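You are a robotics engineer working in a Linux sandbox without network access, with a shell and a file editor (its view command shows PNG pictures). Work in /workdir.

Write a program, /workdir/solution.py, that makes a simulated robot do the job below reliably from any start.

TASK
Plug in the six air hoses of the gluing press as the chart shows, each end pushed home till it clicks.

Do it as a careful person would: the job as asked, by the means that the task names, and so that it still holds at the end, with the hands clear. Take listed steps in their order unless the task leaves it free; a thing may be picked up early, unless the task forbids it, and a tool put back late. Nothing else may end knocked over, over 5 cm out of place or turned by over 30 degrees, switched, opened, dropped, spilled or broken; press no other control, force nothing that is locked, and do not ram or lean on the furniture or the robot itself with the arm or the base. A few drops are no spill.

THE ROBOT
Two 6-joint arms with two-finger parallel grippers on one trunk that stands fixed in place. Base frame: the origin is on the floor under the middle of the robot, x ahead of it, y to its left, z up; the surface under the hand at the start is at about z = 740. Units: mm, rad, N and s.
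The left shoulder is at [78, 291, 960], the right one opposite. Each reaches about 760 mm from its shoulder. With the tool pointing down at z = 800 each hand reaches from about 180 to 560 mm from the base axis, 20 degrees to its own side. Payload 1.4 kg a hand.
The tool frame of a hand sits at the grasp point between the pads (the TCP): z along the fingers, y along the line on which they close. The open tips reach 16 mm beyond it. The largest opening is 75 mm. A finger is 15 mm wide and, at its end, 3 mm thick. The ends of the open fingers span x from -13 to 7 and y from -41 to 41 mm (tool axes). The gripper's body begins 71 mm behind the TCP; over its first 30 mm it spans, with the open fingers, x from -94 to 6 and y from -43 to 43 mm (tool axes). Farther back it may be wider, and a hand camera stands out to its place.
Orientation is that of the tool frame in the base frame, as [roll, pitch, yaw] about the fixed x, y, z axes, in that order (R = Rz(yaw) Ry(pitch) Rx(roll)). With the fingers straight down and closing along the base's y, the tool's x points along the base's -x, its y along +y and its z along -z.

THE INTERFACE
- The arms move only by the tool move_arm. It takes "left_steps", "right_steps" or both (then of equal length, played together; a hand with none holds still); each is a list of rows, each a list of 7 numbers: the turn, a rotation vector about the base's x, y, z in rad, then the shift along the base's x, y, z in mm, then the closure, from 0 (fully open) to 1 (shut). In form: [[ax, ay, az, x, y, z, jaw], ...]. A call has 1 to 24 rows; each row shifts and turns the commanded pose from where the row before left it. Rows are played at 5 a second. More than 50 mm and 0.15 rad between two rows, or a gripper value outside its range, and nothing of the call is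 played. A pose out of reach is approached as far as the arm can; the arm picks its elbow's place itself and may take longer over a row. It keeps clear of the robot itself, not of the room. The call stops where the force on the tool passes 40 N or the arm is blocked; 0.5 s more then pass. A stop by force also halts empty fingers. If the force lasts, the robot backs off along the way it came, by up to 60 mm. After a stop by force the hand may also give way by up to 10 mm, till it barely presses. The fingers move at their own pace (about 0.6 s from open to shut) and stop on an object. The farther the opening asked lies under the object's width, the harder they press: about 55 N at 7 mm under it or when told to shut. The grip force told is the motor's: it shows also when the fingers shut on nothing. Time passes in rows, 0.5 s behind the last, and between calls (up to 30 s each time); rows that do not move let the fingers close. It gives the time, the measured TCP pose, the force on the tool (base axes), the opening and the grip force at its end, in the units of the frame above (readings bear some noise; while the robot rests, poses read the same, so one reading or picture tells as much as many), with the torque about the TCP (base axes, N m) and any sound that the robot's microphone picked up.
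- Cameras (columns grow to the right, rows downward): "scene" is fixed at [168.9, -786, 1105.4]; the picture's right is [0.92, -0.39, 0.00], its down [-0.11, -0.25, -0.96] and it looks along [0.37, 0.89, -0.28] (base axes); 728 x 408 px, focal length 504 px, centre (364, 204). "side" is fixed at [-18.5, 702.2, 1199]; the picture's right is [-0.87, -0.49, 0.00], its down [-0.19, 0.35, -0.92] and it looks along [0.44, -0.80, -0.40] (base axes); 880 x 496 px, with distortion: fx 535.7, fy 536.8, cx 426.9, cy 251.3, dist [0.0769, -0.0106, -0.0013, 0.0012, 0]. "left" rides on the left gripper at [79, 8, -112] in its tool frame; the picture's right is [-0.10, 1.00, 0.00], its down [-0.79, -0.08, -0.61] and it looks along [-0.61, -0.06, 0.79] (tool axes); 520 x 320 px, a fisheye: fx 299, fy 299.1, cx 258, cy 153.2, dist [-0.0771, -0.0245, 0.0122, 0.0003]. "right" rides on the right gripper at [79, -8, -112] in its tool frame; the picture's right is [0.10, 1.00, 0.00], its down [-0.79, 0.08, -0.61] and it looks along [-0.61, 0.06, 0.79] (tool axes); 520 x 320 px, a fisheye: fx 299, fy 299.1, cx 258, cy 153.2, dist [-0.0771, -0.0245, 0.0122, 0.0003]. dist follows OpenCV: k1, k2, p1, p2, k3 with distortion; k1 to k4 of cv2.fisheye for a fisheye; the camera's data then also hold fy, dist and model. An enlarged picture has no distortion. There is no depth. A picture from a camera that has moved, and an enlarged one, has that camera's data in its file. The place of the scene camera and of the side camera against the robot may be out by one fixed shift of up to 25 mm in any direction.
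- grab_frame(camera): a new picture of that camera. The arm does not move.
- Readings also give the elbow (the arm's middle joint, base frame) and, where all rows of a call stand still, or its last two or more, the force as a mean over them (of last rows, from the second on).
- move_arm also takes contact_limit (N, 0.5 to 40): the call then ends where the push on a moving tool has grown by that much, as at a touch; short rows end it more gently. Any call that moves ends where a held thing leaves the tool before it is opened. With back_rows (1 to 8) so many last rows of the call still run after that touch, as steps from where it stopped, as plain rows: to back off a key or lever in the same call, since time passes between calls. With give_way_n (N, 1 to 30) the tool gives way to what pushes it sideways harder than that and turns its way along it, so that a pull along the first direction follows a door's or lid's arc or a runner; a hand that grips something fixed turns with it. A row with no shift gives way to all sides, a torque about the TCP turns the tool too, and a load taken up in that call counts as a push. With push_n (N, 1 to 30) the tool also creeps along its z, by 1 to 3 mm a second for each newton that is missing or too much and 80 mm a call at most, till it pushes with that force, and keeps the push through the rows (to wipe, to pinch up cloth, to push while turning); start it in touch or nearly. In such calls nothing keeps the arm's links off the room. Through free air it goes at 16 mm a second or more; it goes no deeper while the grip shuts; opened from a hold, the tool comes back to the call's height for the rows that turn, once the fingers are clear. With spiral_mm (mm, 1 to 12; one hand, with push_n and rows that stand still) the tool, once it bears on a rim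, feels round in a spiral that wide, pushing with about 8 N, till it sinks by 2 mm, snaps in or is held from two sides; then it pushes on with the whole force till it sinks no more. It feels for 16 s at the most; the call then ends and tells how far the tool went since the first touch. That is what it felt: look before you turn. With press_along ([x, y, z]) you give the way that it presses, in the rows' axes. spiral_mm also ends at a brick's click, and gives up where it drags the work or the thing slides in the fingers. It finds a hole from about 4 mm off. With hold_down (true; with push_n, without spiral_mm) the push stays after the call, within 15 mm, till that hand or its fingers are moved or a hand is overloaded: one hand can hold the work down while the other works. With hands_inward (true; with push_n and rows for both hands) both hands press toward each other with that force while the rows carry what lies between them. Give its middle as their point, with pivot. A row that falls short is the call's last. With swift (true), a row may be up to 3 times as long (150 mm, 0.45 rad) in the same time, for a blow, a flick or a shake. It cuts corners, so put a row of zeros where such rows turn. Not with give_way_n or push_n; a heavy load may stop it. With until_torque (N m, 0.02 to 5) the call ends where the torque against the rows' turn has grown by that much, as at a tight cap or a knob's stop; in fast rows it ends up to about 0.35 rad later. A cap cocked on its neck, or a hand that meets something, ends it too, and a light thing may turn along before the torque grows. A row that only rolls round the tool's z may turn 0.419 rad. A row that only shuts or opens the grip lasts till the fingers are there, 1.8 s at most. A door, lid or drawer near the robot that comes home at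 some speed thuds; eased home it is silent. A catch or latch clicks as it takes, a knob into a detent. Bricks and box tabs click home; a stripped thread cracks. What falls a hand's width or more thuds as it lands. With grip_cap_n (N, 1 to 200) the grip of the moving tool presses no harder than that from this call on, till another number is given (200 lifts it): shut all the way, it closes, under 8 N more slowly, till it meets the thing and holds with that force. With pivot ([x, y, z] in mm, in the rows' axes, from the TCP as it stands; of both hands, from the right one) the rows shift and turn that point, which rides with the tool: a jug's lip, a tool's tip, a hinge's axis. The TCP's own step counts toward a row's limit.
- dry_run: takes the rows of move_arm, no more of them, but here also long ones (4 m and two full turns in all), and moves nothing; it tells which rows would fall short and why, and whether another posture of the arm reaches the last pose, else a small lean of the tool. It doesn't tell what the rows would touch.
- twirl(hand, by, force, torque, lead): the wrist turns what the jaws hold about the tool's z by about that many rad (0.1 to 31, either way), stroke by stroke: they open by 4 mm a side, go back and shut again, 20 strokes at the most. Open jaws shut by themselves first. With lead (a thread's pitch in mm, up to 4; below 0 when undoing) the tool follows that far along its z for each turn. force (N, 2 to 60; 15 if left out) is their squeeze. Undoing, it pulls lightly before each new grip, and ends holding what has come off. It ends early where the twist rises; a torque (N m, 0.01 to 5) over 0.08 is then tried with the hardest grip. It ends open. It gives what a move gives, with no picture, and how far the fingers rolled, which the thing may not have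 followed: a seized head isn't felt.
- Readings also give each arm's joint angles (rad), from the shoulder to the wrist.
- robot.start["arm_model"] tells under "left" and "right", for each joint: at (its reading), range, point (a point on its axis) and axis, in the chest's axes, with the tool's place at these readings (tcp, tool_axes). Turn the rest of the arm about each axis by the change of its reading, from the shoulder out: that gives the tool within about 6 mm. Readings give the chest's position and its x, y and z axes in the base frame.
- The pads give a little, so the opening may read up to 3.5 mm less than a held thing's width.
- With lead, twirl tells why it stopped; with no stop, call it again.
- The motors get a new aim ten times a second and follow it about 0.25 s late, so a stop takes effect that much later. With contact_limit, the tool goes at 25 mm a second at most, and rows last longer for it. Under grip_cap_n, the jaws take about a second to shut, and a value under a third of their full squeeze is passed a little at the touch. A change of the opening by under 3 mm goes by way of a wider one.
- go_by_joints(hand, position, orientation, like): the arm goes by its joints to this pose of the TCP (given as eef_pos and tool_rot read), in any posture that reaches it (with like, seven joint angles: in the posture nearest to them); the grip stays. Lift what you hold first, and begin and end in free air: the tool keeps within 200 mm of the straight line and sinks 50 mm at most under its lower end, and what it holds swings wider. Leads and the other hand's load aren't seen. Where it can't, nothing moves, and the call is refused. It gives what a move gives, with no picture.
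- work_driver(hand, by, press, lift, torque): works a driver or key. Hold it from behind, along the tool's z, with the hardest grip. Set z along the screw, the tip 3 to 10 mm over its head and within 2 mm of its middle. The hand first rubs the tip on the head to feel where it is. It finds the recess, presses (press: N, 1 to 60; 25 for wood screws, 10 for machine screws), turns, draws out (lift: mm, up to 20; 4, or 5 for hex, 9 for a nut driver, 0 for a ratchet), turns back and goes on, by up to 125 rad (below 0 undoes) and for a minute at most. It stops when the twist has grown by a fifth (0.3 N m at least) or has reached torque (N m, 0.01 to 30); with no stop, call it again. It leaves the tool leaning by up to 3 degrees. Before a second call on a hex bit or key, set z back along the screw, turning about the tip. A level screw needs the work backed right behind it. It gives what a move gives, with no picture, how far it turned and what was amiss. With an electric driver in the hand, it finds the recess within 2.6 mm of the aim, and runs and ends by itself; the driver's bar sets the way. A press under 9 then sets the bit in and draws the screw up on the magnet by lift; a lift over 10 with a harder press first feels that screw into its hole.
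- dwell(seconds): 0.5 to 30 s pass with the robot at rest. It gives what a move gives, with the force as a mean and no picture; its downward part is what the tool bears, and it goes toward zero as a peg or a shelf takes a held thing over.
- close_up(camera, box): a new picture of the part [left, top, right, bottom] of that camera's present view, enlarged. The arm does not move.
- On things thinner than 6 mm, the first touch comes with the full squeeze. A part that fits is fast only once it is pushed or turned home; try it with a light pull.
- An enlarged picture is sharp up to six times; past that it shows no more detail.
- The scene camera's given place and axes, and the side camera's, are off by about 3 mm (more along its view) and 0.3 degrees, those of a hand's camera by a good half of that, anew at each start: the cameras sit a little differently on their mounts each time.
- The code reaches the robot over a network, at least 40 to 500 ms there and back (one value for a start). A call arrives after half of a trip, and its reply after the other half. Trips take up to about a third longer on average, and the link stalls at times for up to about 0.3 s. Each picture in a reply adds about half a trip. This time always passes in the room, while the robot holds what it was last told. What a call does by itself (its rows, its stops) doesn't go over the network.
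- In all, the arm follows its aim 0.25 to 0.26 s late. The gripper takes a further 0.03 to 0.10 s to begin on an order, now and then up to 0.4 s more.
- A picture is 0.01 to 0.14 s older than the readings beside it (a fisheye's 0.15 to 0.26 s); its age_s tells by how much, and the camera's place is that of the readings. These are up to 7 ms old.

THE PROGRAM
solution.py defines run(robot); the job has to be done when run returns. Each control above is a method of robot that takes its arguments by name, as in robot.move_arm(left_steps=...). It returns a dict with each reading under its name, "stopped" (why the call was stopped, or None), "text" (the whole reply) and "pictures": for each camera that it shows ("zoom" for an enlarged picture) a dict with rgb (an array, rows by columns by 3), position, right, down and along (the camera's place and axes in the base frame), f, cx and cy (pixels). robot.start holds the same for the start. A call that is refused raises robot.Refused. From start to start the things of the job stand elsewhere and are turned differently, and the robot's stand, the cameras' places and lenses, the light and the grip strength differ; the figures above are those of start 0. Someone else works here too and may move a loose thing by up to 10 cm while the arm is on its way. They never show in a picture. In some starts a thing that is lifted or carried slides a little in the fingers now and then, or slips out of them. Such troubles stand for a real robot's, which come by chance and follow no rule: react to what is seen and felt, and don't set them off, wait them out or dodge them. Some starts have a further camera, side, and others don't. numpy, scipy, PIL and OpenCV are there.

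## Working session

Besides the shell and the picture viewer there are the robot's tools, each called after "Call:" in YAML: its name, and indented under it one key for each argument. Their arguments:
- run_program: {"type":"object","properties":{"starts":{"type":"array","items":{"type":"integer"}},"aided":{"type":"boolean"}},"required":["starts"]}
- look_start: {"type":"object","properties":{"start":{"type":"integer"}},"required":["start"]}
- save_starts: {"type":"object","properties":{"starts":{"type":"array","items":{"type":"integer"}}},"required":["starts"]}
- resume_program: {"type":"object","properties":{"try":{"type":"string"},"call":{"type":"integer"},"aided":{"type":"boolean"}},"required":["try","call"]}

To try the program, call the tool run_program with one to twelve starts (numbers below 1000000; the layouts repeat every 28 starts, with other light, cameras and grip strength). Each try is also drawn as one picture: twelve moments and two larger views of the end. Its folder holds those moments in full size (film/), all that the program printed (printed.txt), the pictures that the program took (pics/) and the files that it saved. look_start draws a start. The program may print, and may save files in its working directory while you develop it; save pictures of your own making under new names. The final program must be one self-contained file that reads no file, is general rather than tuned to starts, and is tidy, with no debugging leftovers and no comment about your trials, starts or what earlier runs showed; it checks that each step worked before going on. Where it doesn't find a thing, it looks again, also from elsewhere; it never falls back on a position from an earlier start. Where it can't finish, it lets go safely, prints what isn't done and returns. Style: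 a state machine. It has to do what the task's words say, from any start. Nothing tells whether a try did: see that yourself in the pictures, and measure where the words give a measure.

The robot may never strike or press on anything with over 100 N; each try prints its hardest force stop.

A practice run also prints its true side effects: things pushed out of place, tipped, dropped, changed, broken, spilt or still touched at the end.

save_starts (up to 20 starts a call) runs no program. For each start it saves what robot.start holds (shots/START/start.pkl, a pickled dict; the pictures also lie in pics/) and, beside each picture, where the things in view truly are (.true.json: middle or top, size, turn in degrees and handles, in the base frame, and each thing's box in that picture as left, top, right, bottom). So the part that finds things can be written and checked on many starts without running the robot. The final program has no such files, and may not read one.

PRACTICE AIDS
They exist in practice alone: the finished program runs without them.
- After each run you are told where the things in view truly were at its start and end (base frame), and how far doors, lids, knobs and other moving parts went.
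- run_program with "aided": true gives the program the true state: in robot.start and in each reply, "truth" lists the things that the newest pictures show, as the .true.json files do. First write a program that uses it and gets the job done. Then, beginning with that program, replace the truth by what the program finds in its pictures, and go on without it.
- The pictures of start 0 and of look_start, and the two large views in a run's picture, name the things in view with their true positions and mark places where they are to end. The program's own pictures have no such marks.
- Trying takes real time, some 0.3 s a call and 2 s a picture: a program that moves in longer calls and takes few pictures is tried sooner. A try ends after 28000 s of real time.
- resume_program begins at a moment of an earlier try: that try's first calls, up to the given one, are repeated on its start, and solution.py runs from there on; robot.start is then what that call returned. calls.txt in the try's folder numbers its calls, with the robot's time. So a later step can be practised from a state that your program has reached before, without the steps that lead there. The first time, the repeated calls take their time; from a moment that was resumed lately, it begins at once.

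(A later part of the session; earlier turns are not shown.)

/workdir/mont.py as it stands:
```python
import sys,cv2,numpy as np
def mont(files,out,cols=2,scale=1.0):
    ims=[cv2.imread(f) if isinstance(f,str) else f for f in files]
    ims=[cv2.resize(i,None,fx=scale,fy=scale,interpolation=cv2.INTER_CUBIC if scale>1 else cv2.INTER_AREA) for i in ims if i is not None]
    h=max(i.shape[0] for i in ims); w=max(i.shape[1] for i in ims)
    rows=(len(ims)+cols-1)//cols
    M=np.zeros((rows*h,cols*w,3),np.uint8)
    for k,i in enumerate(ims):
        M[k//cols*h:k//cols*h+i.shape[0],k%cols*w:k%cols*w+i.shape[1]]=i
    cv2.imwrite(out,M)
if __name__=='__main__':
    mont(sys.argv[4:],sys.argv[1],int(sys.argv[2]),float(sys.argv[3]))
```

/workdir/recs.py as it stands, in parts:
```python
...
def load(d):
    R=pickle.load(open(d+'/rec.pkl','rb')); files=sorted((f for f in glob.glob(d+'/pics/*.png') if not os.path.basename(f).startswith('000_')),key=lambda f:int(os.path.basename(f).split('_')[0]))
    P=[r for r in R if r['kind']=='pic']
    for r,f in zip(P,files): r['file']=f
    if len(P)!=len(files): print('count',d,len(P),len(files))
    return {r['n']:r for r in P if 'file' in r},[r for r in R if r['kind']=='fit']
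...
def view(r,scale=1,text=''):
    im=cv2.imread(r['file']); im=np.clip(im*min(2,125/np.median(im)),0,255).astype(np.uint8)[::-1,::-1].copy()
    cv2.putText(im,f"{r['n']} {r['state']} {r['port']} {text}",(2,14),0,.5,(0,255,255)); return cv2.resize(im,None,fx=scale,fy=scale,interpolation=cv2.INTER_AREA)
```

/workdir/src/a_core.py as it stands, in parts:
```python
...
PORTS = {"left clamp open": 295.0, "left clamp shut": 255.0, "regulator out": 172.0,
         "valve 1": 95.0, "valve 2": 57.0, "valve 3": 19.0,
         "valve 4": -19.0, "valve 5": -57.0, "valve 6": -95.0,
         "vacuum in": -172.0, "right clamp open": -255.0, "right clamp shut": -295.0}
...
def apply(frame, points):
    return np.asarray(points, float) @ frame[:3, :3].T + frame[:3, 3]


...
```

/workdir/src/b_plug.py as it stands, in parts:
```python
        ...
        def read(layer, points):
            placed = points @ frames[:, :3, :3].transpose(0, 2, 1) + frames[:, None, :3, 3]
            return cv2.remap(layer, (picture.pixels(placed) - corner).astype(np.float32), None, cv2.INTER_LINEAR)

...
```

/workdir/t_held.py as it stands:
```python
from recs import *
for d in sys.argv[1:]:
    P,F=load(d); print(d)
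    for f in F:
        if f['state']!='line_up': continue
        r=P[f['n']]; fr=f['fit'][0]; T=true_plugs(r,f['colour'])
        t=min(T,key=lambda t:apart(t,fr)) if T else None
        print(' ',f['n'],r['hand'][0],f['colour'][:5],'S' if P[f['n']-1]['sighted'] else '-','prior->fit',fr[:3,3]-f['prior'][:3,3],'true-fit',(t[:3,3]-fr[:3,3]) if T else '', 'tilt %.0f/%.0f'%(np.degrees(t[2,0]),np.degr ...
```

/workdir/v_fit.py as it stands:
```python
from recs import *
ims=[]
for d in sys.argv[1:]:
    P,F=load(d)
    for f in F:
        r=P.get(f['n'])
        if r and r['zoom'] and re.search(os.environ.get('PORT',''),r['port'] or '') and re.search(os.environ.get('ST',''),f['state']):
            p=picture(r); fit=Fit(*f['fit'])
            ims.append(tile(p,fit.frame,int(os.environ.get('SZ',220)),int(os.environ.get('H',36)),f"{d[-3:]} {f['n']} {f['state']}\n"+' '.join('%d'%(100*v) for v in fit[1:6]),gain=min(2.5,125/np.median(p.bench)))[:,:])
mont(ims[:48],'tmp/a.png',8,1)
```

View /workdir/tmp/a.png

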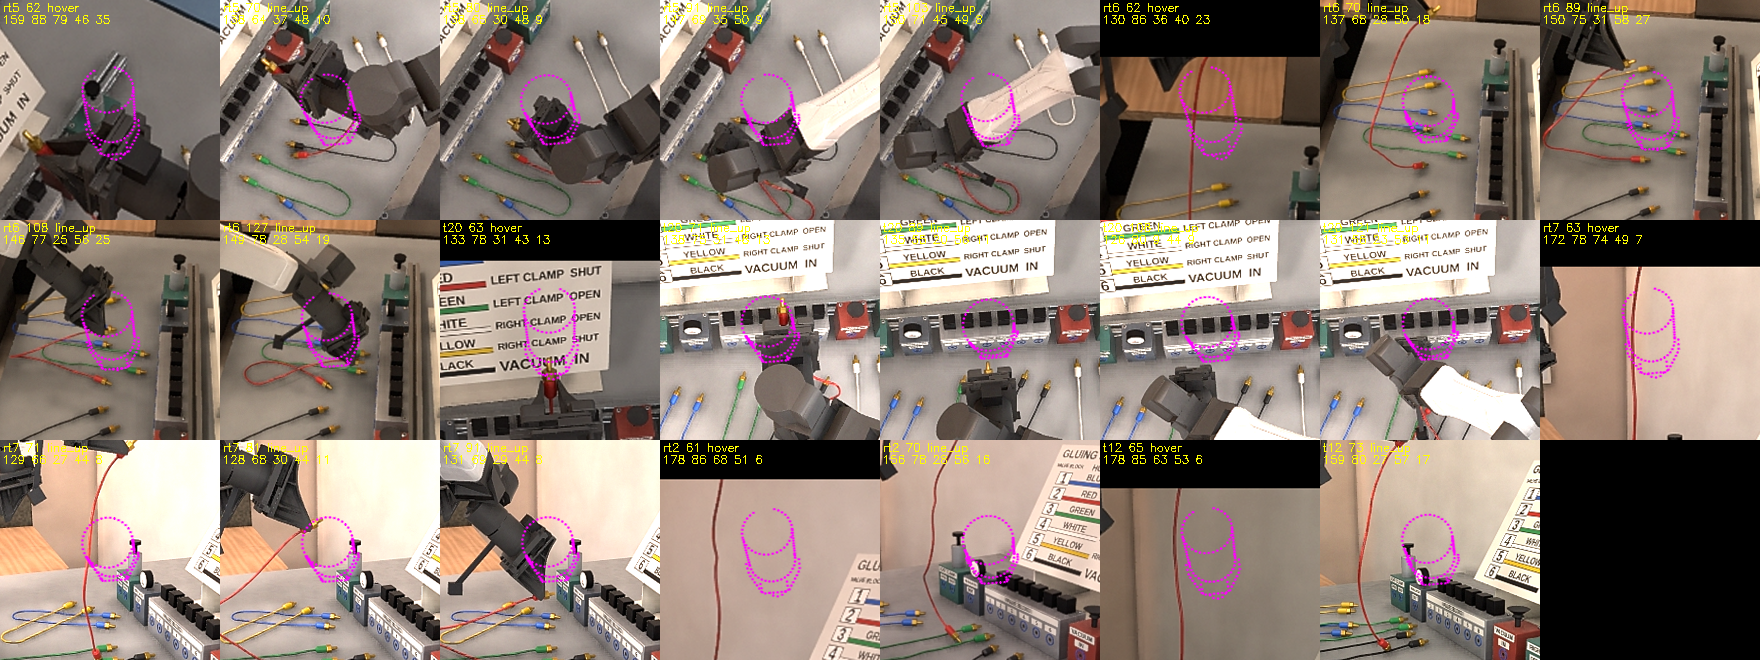

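```bash
cd /workdir && sed -i "s/if not os.path.basename(f).startswith('000_'))/if not os.path.basename(f).startswith('000_') and not re.search('scene|side',os.path.basename(f)))/" recs.py && PORT="left clamp shut" H=30 python3 v_fit.py runs/013_start{5,6,20,7,2,12}; python3 t_held.py runs/013_start{5,6,20,7,2,12} | cut -c1-170; awk '/^FIND_PLUG left clamp shut/{p=1} /^FIND_PLUG valve 5/{p=0} p' runs/013_start12/log.txt | awk '/^LINE_UP/{p=1} p' | cut -c1-125 | head -16
```

```text
runs/013_start5
  44 r red S prior->fit [ 0.5 -0.3  0.4] true-fit [-0.2 -0.5 -0.9] tilt 0/2 [156  58  20  62  10] held [-12.5  -0.3  21.9]
  70 l red S prior->fit [ 0.8 -0.5  0.6] true-fit [ 8.5 -1.  -2.4] tilt 2/1 [139  65  37  49  10] held [-9.9 -0.5 19.4]
  80 l red S prior->fit [ 0.6 -0.3 -0.2] true-fit [ 8.4 -0.6 -1.4] tilt 2/-0 [139  66  31  49   9] held [-10.2  -0.8  19.9]
  91 l red S prior->fit [ 0.3 -0.3  0.3] true-fit [ 8.1 -0.1 -2.3] tilt 2/-0 [147  69  36  51  10] held [-10.7  -1.1  19.8]
  103 l red S prior->fit [ 0.9 -0.   0.5] true-fit [ 6.5 -0.3 -1.8] tilt 3/2 [151  71  45  49   8] held [-11.7  -1.1  20. ]
  148 l yello S prior->fit [ 0.6 -1.7 -1.7] true-fit [-0.6  0.7  1.4] tilt 0/-4 [169  77  67  54  20] held [-11.2  -1.8  23.5]
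runs/013_start6
  44 r red S prior->fit [0.6 1.6 0.8] true-fit [-2.4 -1.2 -1.2] tilt 0/-0 [153  68  24  57  13] held [-12.9   1.6  21.6]
  70 l red S prior->fit [ 0.7 -1.5 -3.1] true-fit [ 1.9 -0.7  0.9] tilt -1/-5 [137  68  29  51  19] held [-7.6 -1.4 22.2]
  89 l red S prior->fit [1.1 0.3 3.6] true-fit [-1.7 -0.1 -1.2] tilt 4/6 [151  75  31  58  27] held [-10.7  -1.1  20.1]
  108 l red S prior->fit [ 0.9 -0.   0. ] true-fit [-2.1  0.3  0.2] tilt 4/6 [147  78  26  56  25] held [-11.4  -1.1  20.6]
  127 l red S prior->fit [ 0.7  0.  -1.1] true-fit [-3.4  0.2 -0.5] tilt 1/2 [150  78  28  54  19] held [-11.2  -1.1  21.9]
  183 l yello S prior->fit [ 0.7 -1.4 -3.3] true-fit [ 0.6 -0.4  1.5] tilt 0/-4 [165  76  70  53  21] held [-10.1  -1.4  24.7]
  209 r yello S prior->fit [0.8 1.8 0.1] true-fit [0.1 0.3 2. ] tilt 1/-4 [174  83  64  56  17] held [-11.4   1.8  21.4]
runs/013_start20
  44 r red S prior->fit [ 0.3 -0.8 -3.5] true-fit [-0.1 -0.7  1.5] tilt 0/-3 [145  66  27  54  14] held [-9.3 -0.8 24.3]
  71 l red S prior->fit [ 0.2  0.2 -6.1] true-fit [1.5 0.2 0.1] tilt -1/-7 [138  76  32  49  14] held [-6.1  0.2 24.8]
  89 l red S prior->fit [ 0.5 -0.7 -2.7] true-fit [ 0.5  0.5 -0.4] tilt -9/-9 [136  56  20  56  12] held [-4.6 -0.4 27.1]
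  108 l red S prior->fit [-0.1 -0.4 -0.9] true-fit [ 1.8  0.4 -1.8] tilt -13/-5 [127  81  10  45   9] held [-3.9 -0.7 27.8]
  121 l red S prior->fit [1.  0.1 1. ] true-fit [ 3.  -0.7 -0.3] tilt -9/-10 [131  56  24  53  11] held [-5.3 -0.6 27.7]
  164 l yello S prior->fit [ 0.5 -0.3 -2.9] true-fit [-1.2  0.1  2.1] tilt 0/-4 [166  78  62  53  18] held [-9.7 -0.3 23.9]
  193 r yello S prior->fit [-0.3 -0.8 -4.4] true-fit [-24.8   0.4   2.9] tilt 2/-1 [182  94  81  54  22] held [-8.2 -0.8 24.6]
runs/013_start7
  44 r red S prior->fit [ 0.4  0.8 -2. ] true-fit [-0.9 -1.1  0.2] tilt 0/-0 [159  64  31  59  12] held [-10.2   0.8  23. ]
  71 l red S prior->fit [ 0.5  0.7 -2.6] true-fit [-4.7  6.3 -1.9] tilt -3/-7 [129  67  28  45   8] held [-8.9  0.7 22.7]
  81 l red S prior->fit [ 0.8  0.1 -0.1] true-fit [-1.8  7.8 -2.1] tilt -3/-5 [129  68  30  44  11] held [-9.5  0.8 23.3]
  91 l red S prior->fit [ 0.6 -0.1 -0.1] true-fit [-3.7  8.  -1.4] tilt -2/-4 [131  70  29  44   9] held [-9.9  0.7 23.8]
  134 l yello S prior->fit [ 0.1  0.9 -3.5] true-fit [1.3 0.2 1.1] tilt 0/-5 [165  76  64  54  20] held [-8.4  0.9 23.5]
  162 r yello S prior->fit [ 0.5  0.6 -2.8] true-fit [-3.9  0.1  1.4] tilt 0/-1 [181  82  57  60  14] held [-10.3   0.6  24.2]
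runs/013_start2
  44 r red S prior->fit [ 0.9 -0.1  1. ] true-fit [0.1 0.4 0.2] tilt 0/-0 [149  56  25  58  13] held [-13.2  -0.1  21.7]
  70 l red S prior->fit [ 0.5 -0.8 -0.4] true-fit [-3.5  0.3  1. ] tilt -1/-2 [157  79  29  56  17] held [-13.3  -0.8  23.6]
  118 l yello S prior->fit [ 0.7 -0.5 -0.4] true-fit [0.2 0.  1.7] tilt 0/-4 [164  71  55  55  17] held [-11.3  -0.5  21.9]
  147 r yello S prior->fit [ 0.3  0.5 -4. ] true-fit [-16.9   0.    2.1] tilt 0/-4 [179  86  80  53  15] held [-9.1  0.5 24.7]
runs/013_start12
  44 r red S prior->fit [ 0.4  0.4 -3.2] true-fit [-1.3 -0.3  0.6] tilt 0/0 [161  77  31  58  13] held [-10.1   0.4  24.6]
  73 l red S prior->fit [ 0.2  1.5 -2. ] true-fit [-1.4  0.1 -1.2] tilt -1/0 [159  80  28  58  17] held [-10.5   1.5  23.3]
  119 l yello S prior->fit [ 0.2  1.2 -3. ] true-fit [ 0.6 -0.8  1.3] tilt -1/-4 [171  78  64  56  20] held [-10.6   1.2  24.6]
  146 r yello S prior->fit [ 0.4  0.7 -2.4] true-fit [ 3.6  0.3 -0.7] tilt 1/-4 [166  79  77  50  21] held [-9.6  0.6 23. ]
  156 r yello S prior->fit [ 0.6  0.  -0.2] true-fit [2.5 0.1 1.6] tilt 1/-5 [165  79  77  50  20] held [-10.    0.6  23.6]
LINE_UP left clamp shut red try 1 t=110 n=70 
   71 111s l 1 [  0.4  -0.1  -0.1  18.7  -1.5 -10.2] at [-47.1 254.9  38.9] F [-3.   0.2  0.8] gap 14.4  
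  look 72 left sighted True offset [ 0.3 -0.3  0.1 -0.3 -1.4 -1.8]
  fit 73 red (-25.3 252.4 32.0 h-0 p1) -> (-25.1 253.9 30.0 h1 p0) [159  80  28  58  17] [-26 254 29 h0 t89] [-2 57 32 h0 t90
   74 112s l 1 [0.9 0.5 0.3 9.2 0.9 2.8] at [-35.8 253.   45.1] F [-2.2  0.5  0.9] gap 14.4  
   75 113s l 1 [-0.2  0.3 -0.1 -3.2  0.5 -1.3] at [-39.6 253.5  42.7] F [ 1.3 -0.6 -0.5] gap 14.4  
   76 114s l 1 [-0.2 -0.1 -0.   0.6 -0.   1.1] at [-39.5 253.8  42.7] F [-0.6 -0.1 -1.2] gap 14.4  
   77 115s l 1 [-0.1 -0.2 -0.1  0.5 -0.3  1.1] at [-39.3 253.4  44.2] F [ 2.7  0.3 -1.1] gap 14.4  
PUSH left clamp shut red try 1 t=115 n=77 
   78 116s l 2 [0. 0. 0. 8. 0. 0.] at [-33.7 253.3  44.9] F [-4.2  0.7 -0.7] gap 14.4  
   79 117s l 2 [-0.  -0.4 -0.1  4.5  0.  -0.7] at [-31.2 253.7  44.3] F [-6.9  0.3  6.5] gap 14.4  
   80 118s l 2 [-0.1 -0.6 -0.1  4.5 -0.4  0. ] at [-27.7 253.7  43.7] F [-10.9   0.1   9.8] gap 14.4  
   81 119s l 2 [ 0.  -0.4  0.1  4.5 -0.4  0.6] at [-26.4 253.6  43.3] F [-15.3   1.   14.3] gap 14.4  
   82 120s l 2 [-0.2 -0.5  0.   4.5 -0.3  1. ] at [-22.9 253.4  43.5] F [-8.6  0.9 10.4] gap 14.4 snap 
   83 121s l 4 [ 0.7  2.5  0.2 -9.6  1.1 -1.7] at [-23.2 253.1  44.3] F [-2.5  0.   2. ] gap 14.4  
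   84 122s l 1 [0. 0. 0. 0. 0. 0.] at [-21.2 252.8  45.5] F [-0.6  0.8  0.6] gap 26.4  
```

View /workdir/tmp/a.png

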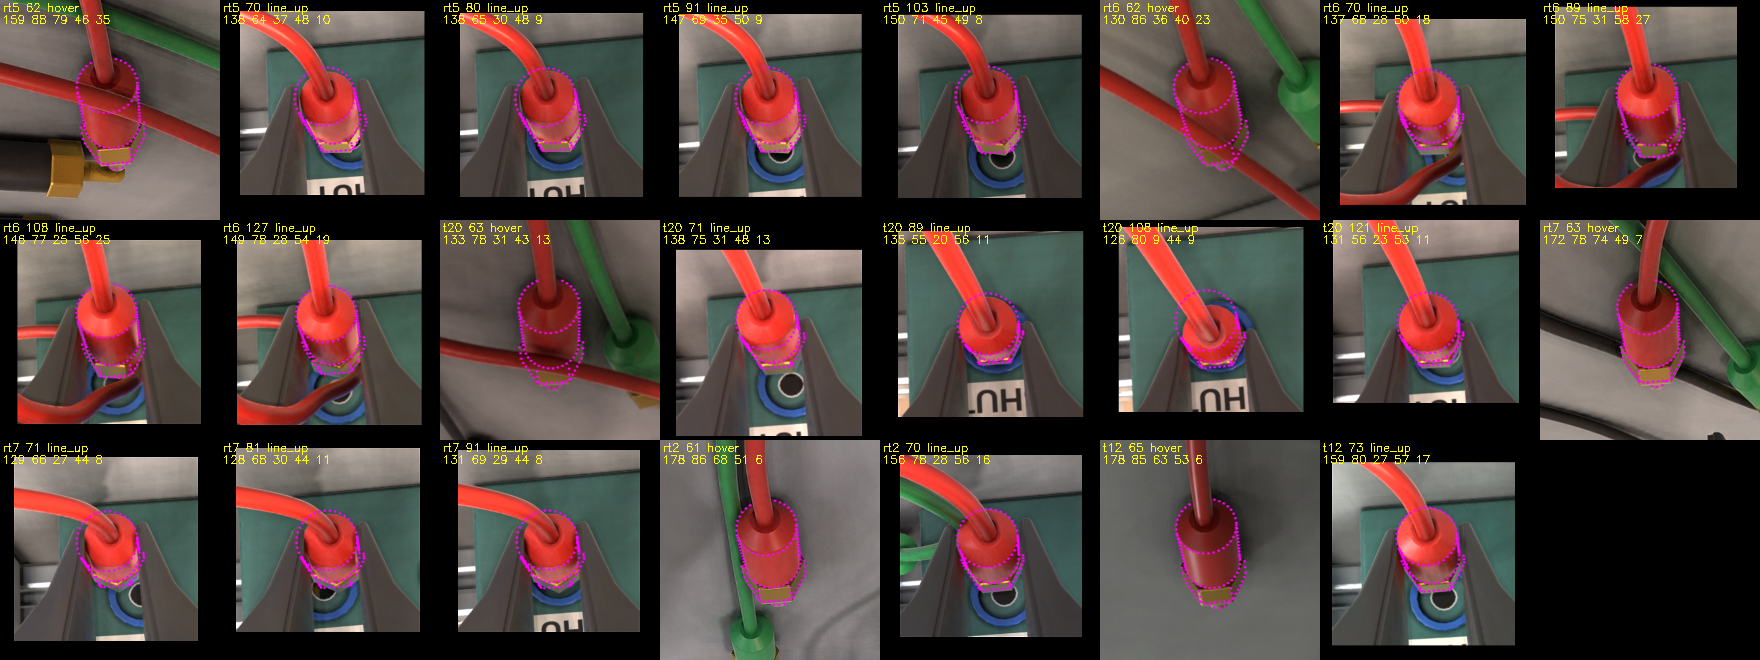

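```bash
cd /workdir
cat > t_push.py <<'EOF'
from recs import *
for d in sys.argv[1:]:
    P,F=load(d); L=open(d+'/log.txt').read().split('\n'); fits=[f for f in F if f['state']=='line_up']
    for i,l in enumerate(L):
        m=re.match(r'PUSH (.*) (\w+) try \d+ t=\d+ n=(\d+)',l)
        if not m: continue
        f=[f for f in fits if f['n']<=int(m[3])][-1]; r=P[f['n']]; fr=f['fit'][0]
        T=[np.array(t['centre'])-[536,-10,740] for t in r['truth'] or [] if t['name']==f['colour']+' hose plug']
        c=apply(fr,-8.5*X); T=[t for t in T if np.linalg.norm(t-c)<12]
        off=(T[0] if T else c)-r['tool'][:3,3]+[8.5,-PORTS[m[1]],-32]
        rows=[]; snap=False
        for k in L[i-1:]:
            if k is l: continue
            if not k.startswith('   '): break
            rows.append(np.array(re.search(r'at \[(.*?)\]',k)[1].split(),float)+off)
            if 'snap' in k: snap=True; break
        if not snap or os.environ.get('ALL'): print(d[-2:],m[3].rjust(3),r['hand'][0],m[2][:3],'T' if T else 'e','OK ' if snap else 'MISS',len(rows)-1,' '.join('(%.0f %.1f %.1f)'%tuple(v) for v in rows[:4]),'end %.1f'%rows[-1][0] if snap else '')
EOF
python3 t_push.py runs/012* runs/013* ; ALL=1 python3 t_push.py runs/012* runs/013* | grep OK | awk 'NR%3==0'
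```

```text
31  26 l blu T MISS 4 (-16 -1.3 0.1) (-13 -0.3 -1.2) (-13 -0.5 -3.1) (-13 -0.1 -2.9) 
31  37 l blu T MISS 6 (-15 -1.0 3.8) (-12 0.9 1.4) (-12 0.3 0.7) (-12 -0.2 0.9) 
31  49 l blu T MISS 5 (-18 -0.2 1.7) (-13 -0.7 2.0) (-12 0.3 -0.8) (-12 0.4 -1.4) 
31  61 l blu T MISS 14 (-20 0.1 1.4) (-13 -0.4 1.4) (-12 0.4 -0.8) (-12 0.9 -1.3) 
31 117 l blu T MISS 3 (-14 -1.3 0.1) (-13 -0.9 -3.6) (-14 -1.4 -4.9) (-22 -1.5 -4.4) 
31 124 l blu T MISS 6 (-16 0.0 -0.0) (-13 -0.1 0.7) (-13 0.6 -2.5) (-12 0.3 -2.5) 
31 246 r whi e MISS 4 (-16 0.6 0.1) (-13 0.0 -0.9) (-12 -0.6 -3.1) (-14 0.2 -4.2) 
31 296 r red T MISS 4 (-16 -0.7 0.4) (-12 -0.3 1.4) (-12 -0.5 -2.7) (-14 1.5 -2.3) 
31 336 l red T MISS 4 (-16 -1.9 1.2) (-13 -2.4 -1.4) (-13 -1.2 -2.3) (-15 -2.6 -3.5) 
31 447 r whi e MISS 3 (-22 -1.9 -3.4) (-20 -2.5 -4.6) (-21 -1.2 -4.6) (-23 3.7 2.1) 
31 457 r whi e MISS 3 (-21 0.6 -2.3) (-20 -0.8 -5.5) (-20 -1.4 -7.4) (-22 -1.4 -5.0) 
31 467 r whi e MISS 3 (-21 -2.8 -3.6) (-20 -2.6 -6.8) (-21 -1.7 -6.7) (-22 -0.1 -4.7) 
38  28 l blu T MISS 14 (-19 0.7 -1.9) (-13 0.8 -0.9) (-11 1.2 -3.1) (-10 1.5 -3.2) 
38  49 l blu T MISS 6 (-17 -0.6 -0.4) (-13 -1.2 -2.2) (-12 -0.7 -2.2) (-12 -0.6 -2.5) 
38  61 l blu T MISS 14 (-17 -0.8 1.2) (-12 0.4 -1.8) (-10 1.3 -1.1) (-10 1.4 -1.8) 
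38  80 l blu T MISS 14 (-21 0.6 0.1) (-15 -0.4 -1.2) (-15 0.7 -2.0) (-14 0.9 -2.6) 
38 268 l red T MISS 5 (-17 1.5 -3.1) (-13 2.4 -3.5) (-13 2.3 -4.2) (-13 1.2 -6.4) 
38 451 l gre T MISS 3 (-20 -43.7 -5.1) (-18 -43.8 -6.7) (-18 -44.1 -6.6) (-21 -42.8 -2.7) 
38 461 l gre T MISS 3 (-22 -53.3 -9.5) (-19 -51.0 -13.1) (-20 -51.1 -13.7) (-23 -50.7 -9.4) 
38 471 l gre T MISS 3 (-29 -49.7 -16.2) (-26 -46.1 -17.8) (-27 -46.0 -18.3) (-29 -28.7 -17.9) 
38 480 l gre T MISS 3 (-13 1.5 -2.3) (-11 0.5 -5.7) (-11 -0.1 -6.2) (-22 -0.4 -5.5) 
45 101 r bla T MISS 14 (-15 -1.2 0.2) (-10 -0.7 0.3) (-6 -1.1 0.2) (-5 -1.5 -0.6) 
45 120 r bla T MISS 14 (-17 -1.1 1.7) (-12 -2.1 -1.3) (-11 -2.0 -0.8) (-10 -1.0 -1.1) 
45 140 r bla T MISS 14 (-18 -1.4 -0.9) (-13 -1.9 -2.4) (-11 -2.4 -2.1) (-9 -2.6 -2.7) 
45 161 r bla T MISS 14 (-18 -0.4 -1.5) (-13 -1.7 -2.3) (-10 -1.5 -2.6) (-9 -2.3 -2.8) 
45 418 r whi e MISS 3 (-15 -0.5 -0.1) (-14 -1.0 -2.9) (-16 -1.1 -4.7) (-30 -1.4 -7.3) 
12 150 r yel T MISS 3 (-14 0.7 -1.2) (-13 0.3 -5.5) (-13 0.1 -5.5) (-22 -0.9 -2.6) 
20  72 l red T MISS 14 (-14 -1.0 1.2) (-9 -1.2 0.1) (-8 -1.3 -0.2) (-7 -1.1 -0.2) 
20  91 l red T MISS 14 (-16 0.5 3.6) (-9 0.1 3.9) (-8 1.5 3.0) (-6 1.1 2.2) 
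20 112 l red T MISS 6 (-10 0.3 4.2) (-11 0.6 2.6) (-11 1.0 1.5) (-11 0.6 1.6) 
20 123 l red T MISS 3 (-13 -0.4 1.8) (-12 0.5 -3.2) (-12 0.2 -4.0) (-26 0.5 -5.6) 
t5  74 l red T MISS 3 (-12 -0.3 -5.5) (-11 0.1 -8.1) (-12 -0.0 -8.0) (-12 0.1 0.0) 
t5  82 l red T MISS 6 (-8 -0.6 -0.3) (-5 0.9 -1.7) (-5 0.6 -2.8) (-4 -0.3 -3.5) 
t5  94 l red T MISS 6 (-8 -0.0 -2.2) (-5 1.8 -3.5) (-5 2.5 -4.5) (-4 0.9 -5.1) 
t5 107 l red T MISS 3 (-12 0.9 -3.6) (-11 1.2 -7.9) (-11 0.8 -8.4) (-17 -1.8 -5.4) 
t6  72 l red T MISS 14 (-14 -0.2 1.4) (-10 -0.2 0.8) (-7 -0.5 0.6) (-6 -0.1 0.2) 
t6  91 l red T MISS 14 (-18 0.1 -2.2) (-13 0.7 -3.1) (-10 -1.1 -3.3) (-9 1.1 -3.3) 
t6 110 l red T MISS 14 (-19 0.2 0.1) (-13 1.3 -1.7) (-11 1.6 -1.4) (-10 1.1 -1.4) 
t6 131 l red T MISS 14 (-20 0.3 -1.3) (-14 0.7 -1.7) (-10 0.2 -2.2) (-8 0.9 -2.2) 
t7  75 l red T MISS 3 (-12 -1.0 -4.5) (-11 0.2 -8.5) (-11 0.6 -9.4) (-13 3.5 -4.0) 
t7  85 l red T MISS 3 (-13 0.3 -4.5) (-12 0.7 -8.0) (-12 0.8 -8.6) (-14 -1.1 -2.1) 
28  77 r bla T OK  5 (-17 -0.3 -0.3) (-12 -0.9 0.6) (-9 -1.6 -0.1) (-6 -1.6 -0.8) end -1.0
28 151 r whi e OK  7 (-16 0.0 -0.1) (-9 0.2 -0.0) (-7 0.1 -0.9) (-4 0.1 -1.1) end 3.8
28 247 l yel T OK  7 (-16 1.4 0.9) (-10 1.5 0.5) (-9 2.0 0.3) (-6 1.9 0.5) end 1.5
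28 324 l gre T OK  11 (-12 -1.2 -0.8) (-6 -0.6 -1.4) (-5 -0.4 -1.4) (-4 0.4 -1.7) end 2.2
31 165 r bla T OK  6 (-16 -1.4 -0.3) (-12 -1.7 -0.9) (-11 -1.7 -1.0) (-6 -1.7 -0.5) end 0.9
31 255 r whi e OK  8 (-14 0.3 1.1) (-10 0.3 -0.8) (-9 0.9 -0.5) (-7 -0.8 -0.5) end 2.0
31 390 l yel T OK  8 (-14 -1.0 2.3) (-11 1.0 1.4) (-8 0.9 1.2) (-6 0.8 1.0) end -0.2
38 138 l blu T OK  8 (-18 -0.3 0.8) (-11 0.6 -0.6) (-10 1.1 -0.4) (-9 0.4 -0.1) end 1.1
38 213 l gre T OK  6 (-17 -0.5 0.1) (-11 1.2 0.0) (-9 1.6 -0.3) (-6 1.1 -0.4) end 1.0
38 307 r red T OK  10 (-20 -0.5 3.2) (-13 2.1 4.0) (-10 -0.7 1.7) (-9 -0.8 2.2) end 0.9
38 424 r whi e OK  6 (-16 -0.1 0.6) (-10 0.1 -0.1) (-9 -0.5 0.2) (-6 -1.0 0.0) end 1.1
45  50 l blu T OK  6 (-18 -0.0 0.2) (-12 0.4 0.2) (-10 0.6 0.0) (-7 0.4 -0.6) end 0.0
45 225 l gre T OK  7 (-19 -1.0 0.2) (-12 -0.3 0.5) (-10 0.7 0.1) (-7 0.9 -0.2) end 1.0
45 319 l red T OK  8 (-16 0.7 0.4) (-12 0.2 0.2) (-8 0.5 -0.4) (-6 1.1 -0.4) end 1.2
45 457 l gre T OK  6 (-19 -0.5 0.0) (-12 -0.7 0.1) (-10 0.6 0.1) (-7 0.3 -0.3) end -0.1
12 122 l yel T OK  7 (-15 -1.2 1.5) (-13 -0.3 2.5) (-7 0.7 0.5) (-6 0.8 0.8) end 1.4
t2  73 l red T OK  8 (-19 0.2 1.9) (-13 -0.9 0.6) (-11 0.4 0.8) (-10 0.1 0.8) end 0.3
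20  46 r red T OK  8 (-17 -0.6 1.5) (-11 -0.8 0.4) (-9 -1.4 0.4) (-7 -1.5 0.3) end 2.2
t5  48 r red T OK  5 (-17 -1.8 -2.0) (-10 -1.4 -0.1) (-7 -1.3 -0.7) (-5 -1.9 -1.0) end -0.4
t6 185 l yel T OK  7 (-16 -0.2 1.3) (-13 -0.3 2.6) (-10 0.9 0.8) (-6 0.9 0.0) end 1.2
t7  95 l red T OK  2 (-7 0.0 0.6) (-5 0.8 0.4) (-1 0.8 -0.8) end -0.8
```

```bash
cd /workdir && PORT="valve 1|valve 6" ST=line_up H=22 SZ=240 python3 v_fit.py runs/012_start{31,38,45}; awk '/^FIND_PLUG valve 1 blue try 1/{p=1} /^RELAY/{p=0} p' runs/012_start38/log.txt | awk '/^PICK_UP/{p=1} p' | cut -c1-135 | head -42
```

```text
PICK_UP valve 1 blue try 1 t=52 n=16 
   17 54s l 2 [ -0.7  -0.3  -0.4  16.7  -0.3 -38.3] at [-135.6  151.4   25.6] F [-1.3  1.3  1.8] gap 25.9  
   18 55s l 1 [ 0.   0.3 -0.6  0.5 -1.3 -2.5] at [-134.9  150.3   22.4] F [-1.6  0.7  1. ] gap 25.9  
   19 56s l 8 [  0.   0.   0.   0.   0. -16.] at [-135.4  149.5   17.9] F [-1.1  0.2  4.1] gap 25.8  stopped in row 4 (left hand): the 
   20 57s l 1 [0. 0. 0. 0. 0. 0.] at [-134.5  149.4   18.5] F [ 0.5 -1.   1.6] gap 14.1  
CARRY valve 1 blue try 1 t=57 n=20 
   21 60s l 9 [  0.2   0.4  -6.8  70.4 -55.   32.8] at [-64.   94.3  52.1] F [-0.6  0.   1.4] gap 14.1  
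LINE_UP valve 1 blue try 1 t=60 n=21 
   22 61s l 1 [  0.2  -0.5  -0.5  18.6   0.7 -11. ] at [-47.6  95.8  39.4] F [-2.1  1.   0.9] gap 14.1  
  look 23 left sighted True offset [-0.  -0.   0.2  0.5 -0.8 -0.5]
  fit 24 blue (-25.9 93.3 29.5 h-0 p-0) -> (-25.8 94.0 29.5 h-1 p10) [161  68  53  56   9] [-118 209 7 h1 t90] [-28 94 28 h-1 t99]
   25 63s l 1 [-0.3 -0.4  0.5  9.7  0.8  3.1] at [-37.5  92.9  42.4] F [-1.7  1.7  0.8] gap 14.1  
   26 64s l 1 [ 0.2  0.5  0.  -2.   1.4 -0.6] at [-38.9  93.6  41.5] F [-1.2  1.1  0.6] gap 14.1  
   27 64s l 1 [-0.1 -0.   0.  -0.6  0.7  0.4] at [-39.1  95.1  40.8] F [ 0.6 -1.7 -1. ] gap 14.1  
   28 66s l 1 [-0.2 -0.1 -0.2 -0.4 -0.8  1.1] at [-40.8  95.2  40.9] F [-1.3  0.7 -0.1] gap 14.1  
PUSH valve 1 blue try 1 t=66 n=28 
   29 67s l 2 [0.  0.  0.  8.  0.1 0. ] at [-35.2  95.3  41.9] F [-3.9  1.1  0.2] gap 14.1  
   30 68s l 2 [-0.1 -0.5 -0.1  4.5 -0.  -1. ] at [-33.1  95.7  39.7] F [-3.5  2.   0. ] gap 14.1  
   31 69s l 2 [-0.  -0.7  0.   4.5 -0.5  1.2] at [-31.7  96.   39.6] F [-6.4  1.5  1.1] gap 14.1  
   32 70s l 2 [-0.4 -0.8  0.3  4.5 -0.7  1.3] at [-30.5  96.4  38.9] F [-8.2  1.6  8. ] gap 14.1  
   33 71s l 2 [-0.7 -1.   0.2  4.5 -1.1  2. ] at [-28.7  96.4  39. ] F [-10.2   2.2   7.6] gap 14.1  
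   34 72s l 2 [-0.4 -0.5  0.   4.5 -1.2  1.9] at [-27.6  96.6  39.4] F [-11.9   2.2   6.9] gap 14.1  
   35 73s l 2 [-0.2 -0.9  0.2  4.5 -1.3  1.5] at [-27.   97.1  39.2] F [-13.2   0.9   9.7] gap 14.1  
   36 74s l 2 [-0.4 -1.1  0.3  4.5 -1.8  1.7] at [-26.4  97.   39.2] F [-17.2   3.7  10.4] gap 14.1  
   37 76s l 2 [-0.6 -1.2  0.2  4.5 -1.6  1.7] at [-25.6  96.9  37.7] F [-19.8   4.   15.6] gap 14.1  
   38 77s l 2 [-0.7 -1.1  0.3  4.5 -1.5  3.2] at [-25.2  96.8  38.1] F [-16.8   1.4  12.2] gap 14.1  
   39 78s l 2 [-0.7 -0.8  0.2  4.5 -1.4  2.8] at [-24.6  97.2  37.4] F [-23.3   4.4  14.9] gap 14.1  
   40 79s l 2 [-0.6 -0.9  0.1  4.5 -1.8  3.5] at [-24.   96.9  37.7] F [-21.5   4.6  13.2] gap 14.1  
   41 81s l 4 [  5.4  10.9  -2.  -40.7  14.6 -23. ] at [-27.2  95.9  38.4] F [ 0.9 -1.6 -0.3] gap 14.1  
   42 82s l 1 [ -0.  -0.  -0. -15.  -0.  -0.] at [-30.   92.5  39.7] F [10.1 -2.4 -8.1] gap 14.0  
LINE_UP valve 1 blue try 1 t=82 n=42 
   43 83s l 1 [  0.7  -0.1   0.6 -15.5   1.8   1.5] at [-50.4  96.7  40. ] F [ 0.2 -0.4 -0.7] gap 14.0  
  look 44 left sighted True offset [-0.1  0.1  0.   0.5  0.5  0.2]
  fit 45 blue (-26.7 99.1 29.6 h-0 p-1) -> (-26.4 99.1 29.5 h-1 p7) [155  72  57  51  15] [-112 216 7 h5 t90] [-28 99 29 h1 t99]
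   46 85s l 1 [-0.8 -1.   0.  10.2 -4.   2.9] at [-41.8  94.8  43.3] F [-2.4  1.5  0.6] gap 14.0  
   47 86s l 1 [-0.4 -0.  -0.2  2.1 -0.5 -1.3] at [-40.6  95.8  42.5] F [-2.5  1.2  0.6] gap 14.0  
   48 86s l 1 [-0.4 -0.1 -0.3  0.9 -1.5 -0.4] at [-40.6  95.6  41.7] F [-1.4  0.   1.2] gap 14.0  
   49 87s l 1 [ 0.  -0.2 -0.1  0.9 -1.3  0.4] at [-39.5  93.7  41.8] F [-2.   1.4  1. ] gap 14.0  
PUSH valve 1 blue try 1 t=87 n=49 
   50 88s l 2 [0.  0.  0.  8.  0.1 0. ] at [-35.2  93.1  40. ] F [-3.6  0.9  0.5] gap 14.0  
   51 90s l 2 [ 0.  -0.5  0.1  4.5  0.7  1.9] at [-34.4  93.6  40. ] F [-5.1  1.3  0.3] gap 14.0  
   52 91s l 2 [-0.1 -1.2  0.4  4.5  0.2  1.9] at [-34.3  93.7  39.7] F [-4.7  0.5  1.2] gap 14.0  
```

View /workdir/tmp/a.png

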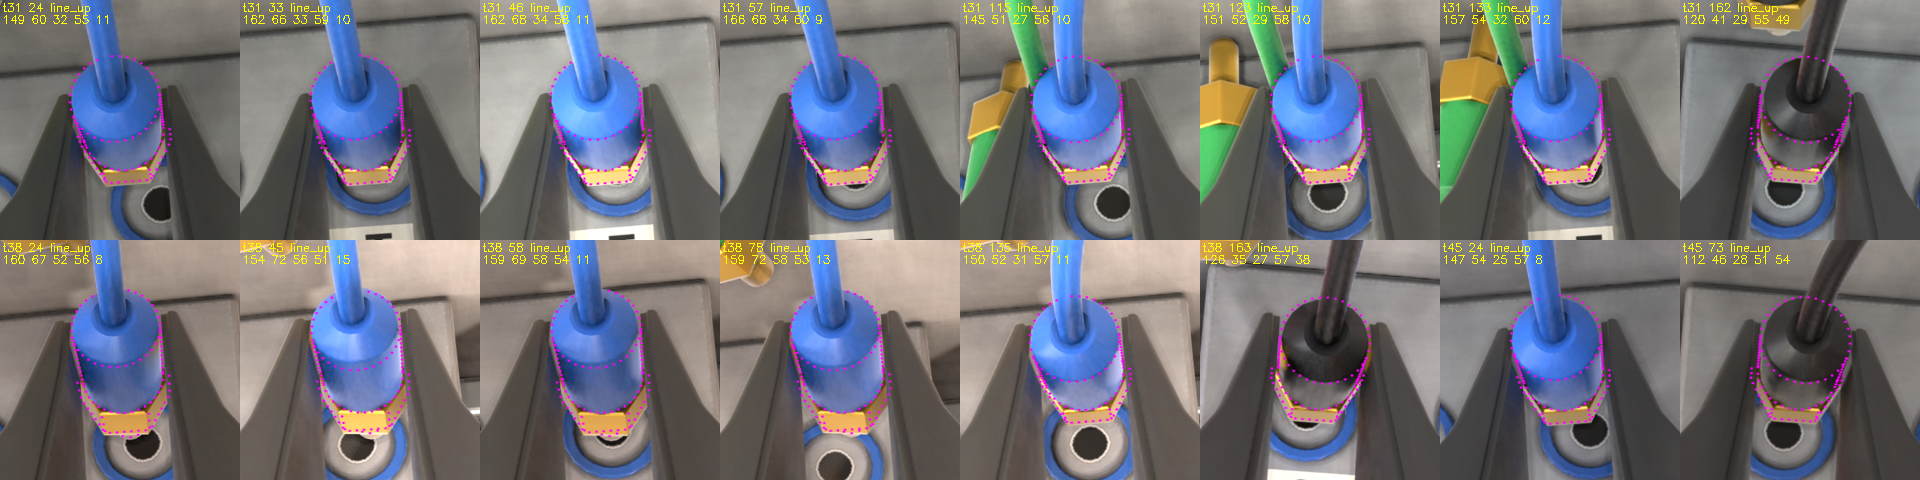

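```bash
cd /workdir && for s in 5 7 6 12; do echo $s; grep shot runs/013_start$s/log.txt | sed 's/  shot [0-9]* //; s/ t[0-9]*\]/]/g' | sed -n '2,7p;9,14p' | paste - - - ; done; cat > /tmp/v.py <<'EOF'
import sys; sys.path.insert(0,'/workdir')
from recs import *
ims=[]
for s in (5,7,6,2,20,12):
    P,F=load(f'runs/013_start{s}')
    for port in ('left clamp shut','right clamp shut'):
        r=[r for r in P.values() if r['state']=='find_plug' and r['port']==port and not r['zoom']]
        ims.append(view(r[0],.85,str(s)))
mont(ims,'tmp/a.png',4,1)
EOF
python3 /tmp/v.py
```

```text
5
[-249 -168 34 h182] [-130 -166 485 h1]	[-192 25 35 h179] [-88 1 487 h1]	[-126 13 11 h178] [-88 0 386 h0]
[-128 17 7 h180] [-134 26 258 h0]	[-108 12 7 h-23] [-108 57 121 h1]	[-99 17 7 h-40] [-42 54 41 h0]
[-130 323 486 h-1] [-226 319 28 h179]	[-90 -6 485 h-1] [-139 -28 24 h181]	[-90 -6 385 h-1] [-139 -28 24 h181]
[-136 -29 255 h-1] [-139 -28 24 h181]	[-110 -60 118 h-1] [-139 -28 24 h181]	[-42 -58 37 h0] [-139 -28 24 h181]
7
[-235 -230 33 h182] [-132 -189 484 h-1]	[-149 9 27 h178] [-90 3 484 h0]	[-156 6 18 h168] [-86 2 383 h0]
[-157 -10 7 h-24] [-138 30 256 h0]	[-158 -14 7 h-33] [-108 56 116 h0]	[-158 -14 7 h-33] [-42 52 36 h-1]
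[-126 294 483 h0] [-254 299 30 h178]	[-82 -2 486 h0] [-115 -1 25 h185]	[-86 -2 382 h0] [-131 9 11 h206]
[-134 -27 252 h1] [-117 23 8 h21]	[-106 -56 118 h0] [-117 24 7 h21]	[-40 -53 36 h1] [-120 37 7 h36]
6
[-248 -278 37 h185] [-129 -211 482 h-1]	[-177 -39 31 h182] [-88 0 484 h0]	[-128 20 11 h188] [-88 2 383 h0]
[-128 31 7 h185] [-134 27 260 h0]	[-107 23 7 h-22] [-106 57 120 h0]	[-104 14 7 h-35] [-43 56 41 h-1]
[-128 338 483 h0] [-248 388 32 h179]	[-86 -7 487 h0] [-137 -20 26 h184]	[-85 -4 382 h1] [-168 26 13 h171]
[-132 -31 254 h0] [-160 8 8 h228]	[-104 -57 116 h0] [-151 26 7 h58]	[-38 -55 35 h0] [-151 33 7 h71]
12
[-217 -271 23 h186] [-129 -215 474 h1]	[-136 7 24 h180] [-85 2 481 h1]	[-149 0 15 h172] [-86 3 378 h1]
[-149 0 15 h171] [-134 27 253 h0]	[-149 0 15 h171] [-110 56 113 h0]	[-103 -54 7 h-48] [-42 55 38 h-1]
[-128 340 483 h0] [-235 384 31 h178]	[-86 -3 483 h-1] [-143 44 25 h182]	[-88 -3 383 h0] [-143 44 25 h182]
[-134 -29 253 h0] [-161 69 8 h47]	[-111 -58 117 h-1] [-161 69 8 h47]	[-44 -55 35 h0] [-161 69 8 h47]
```

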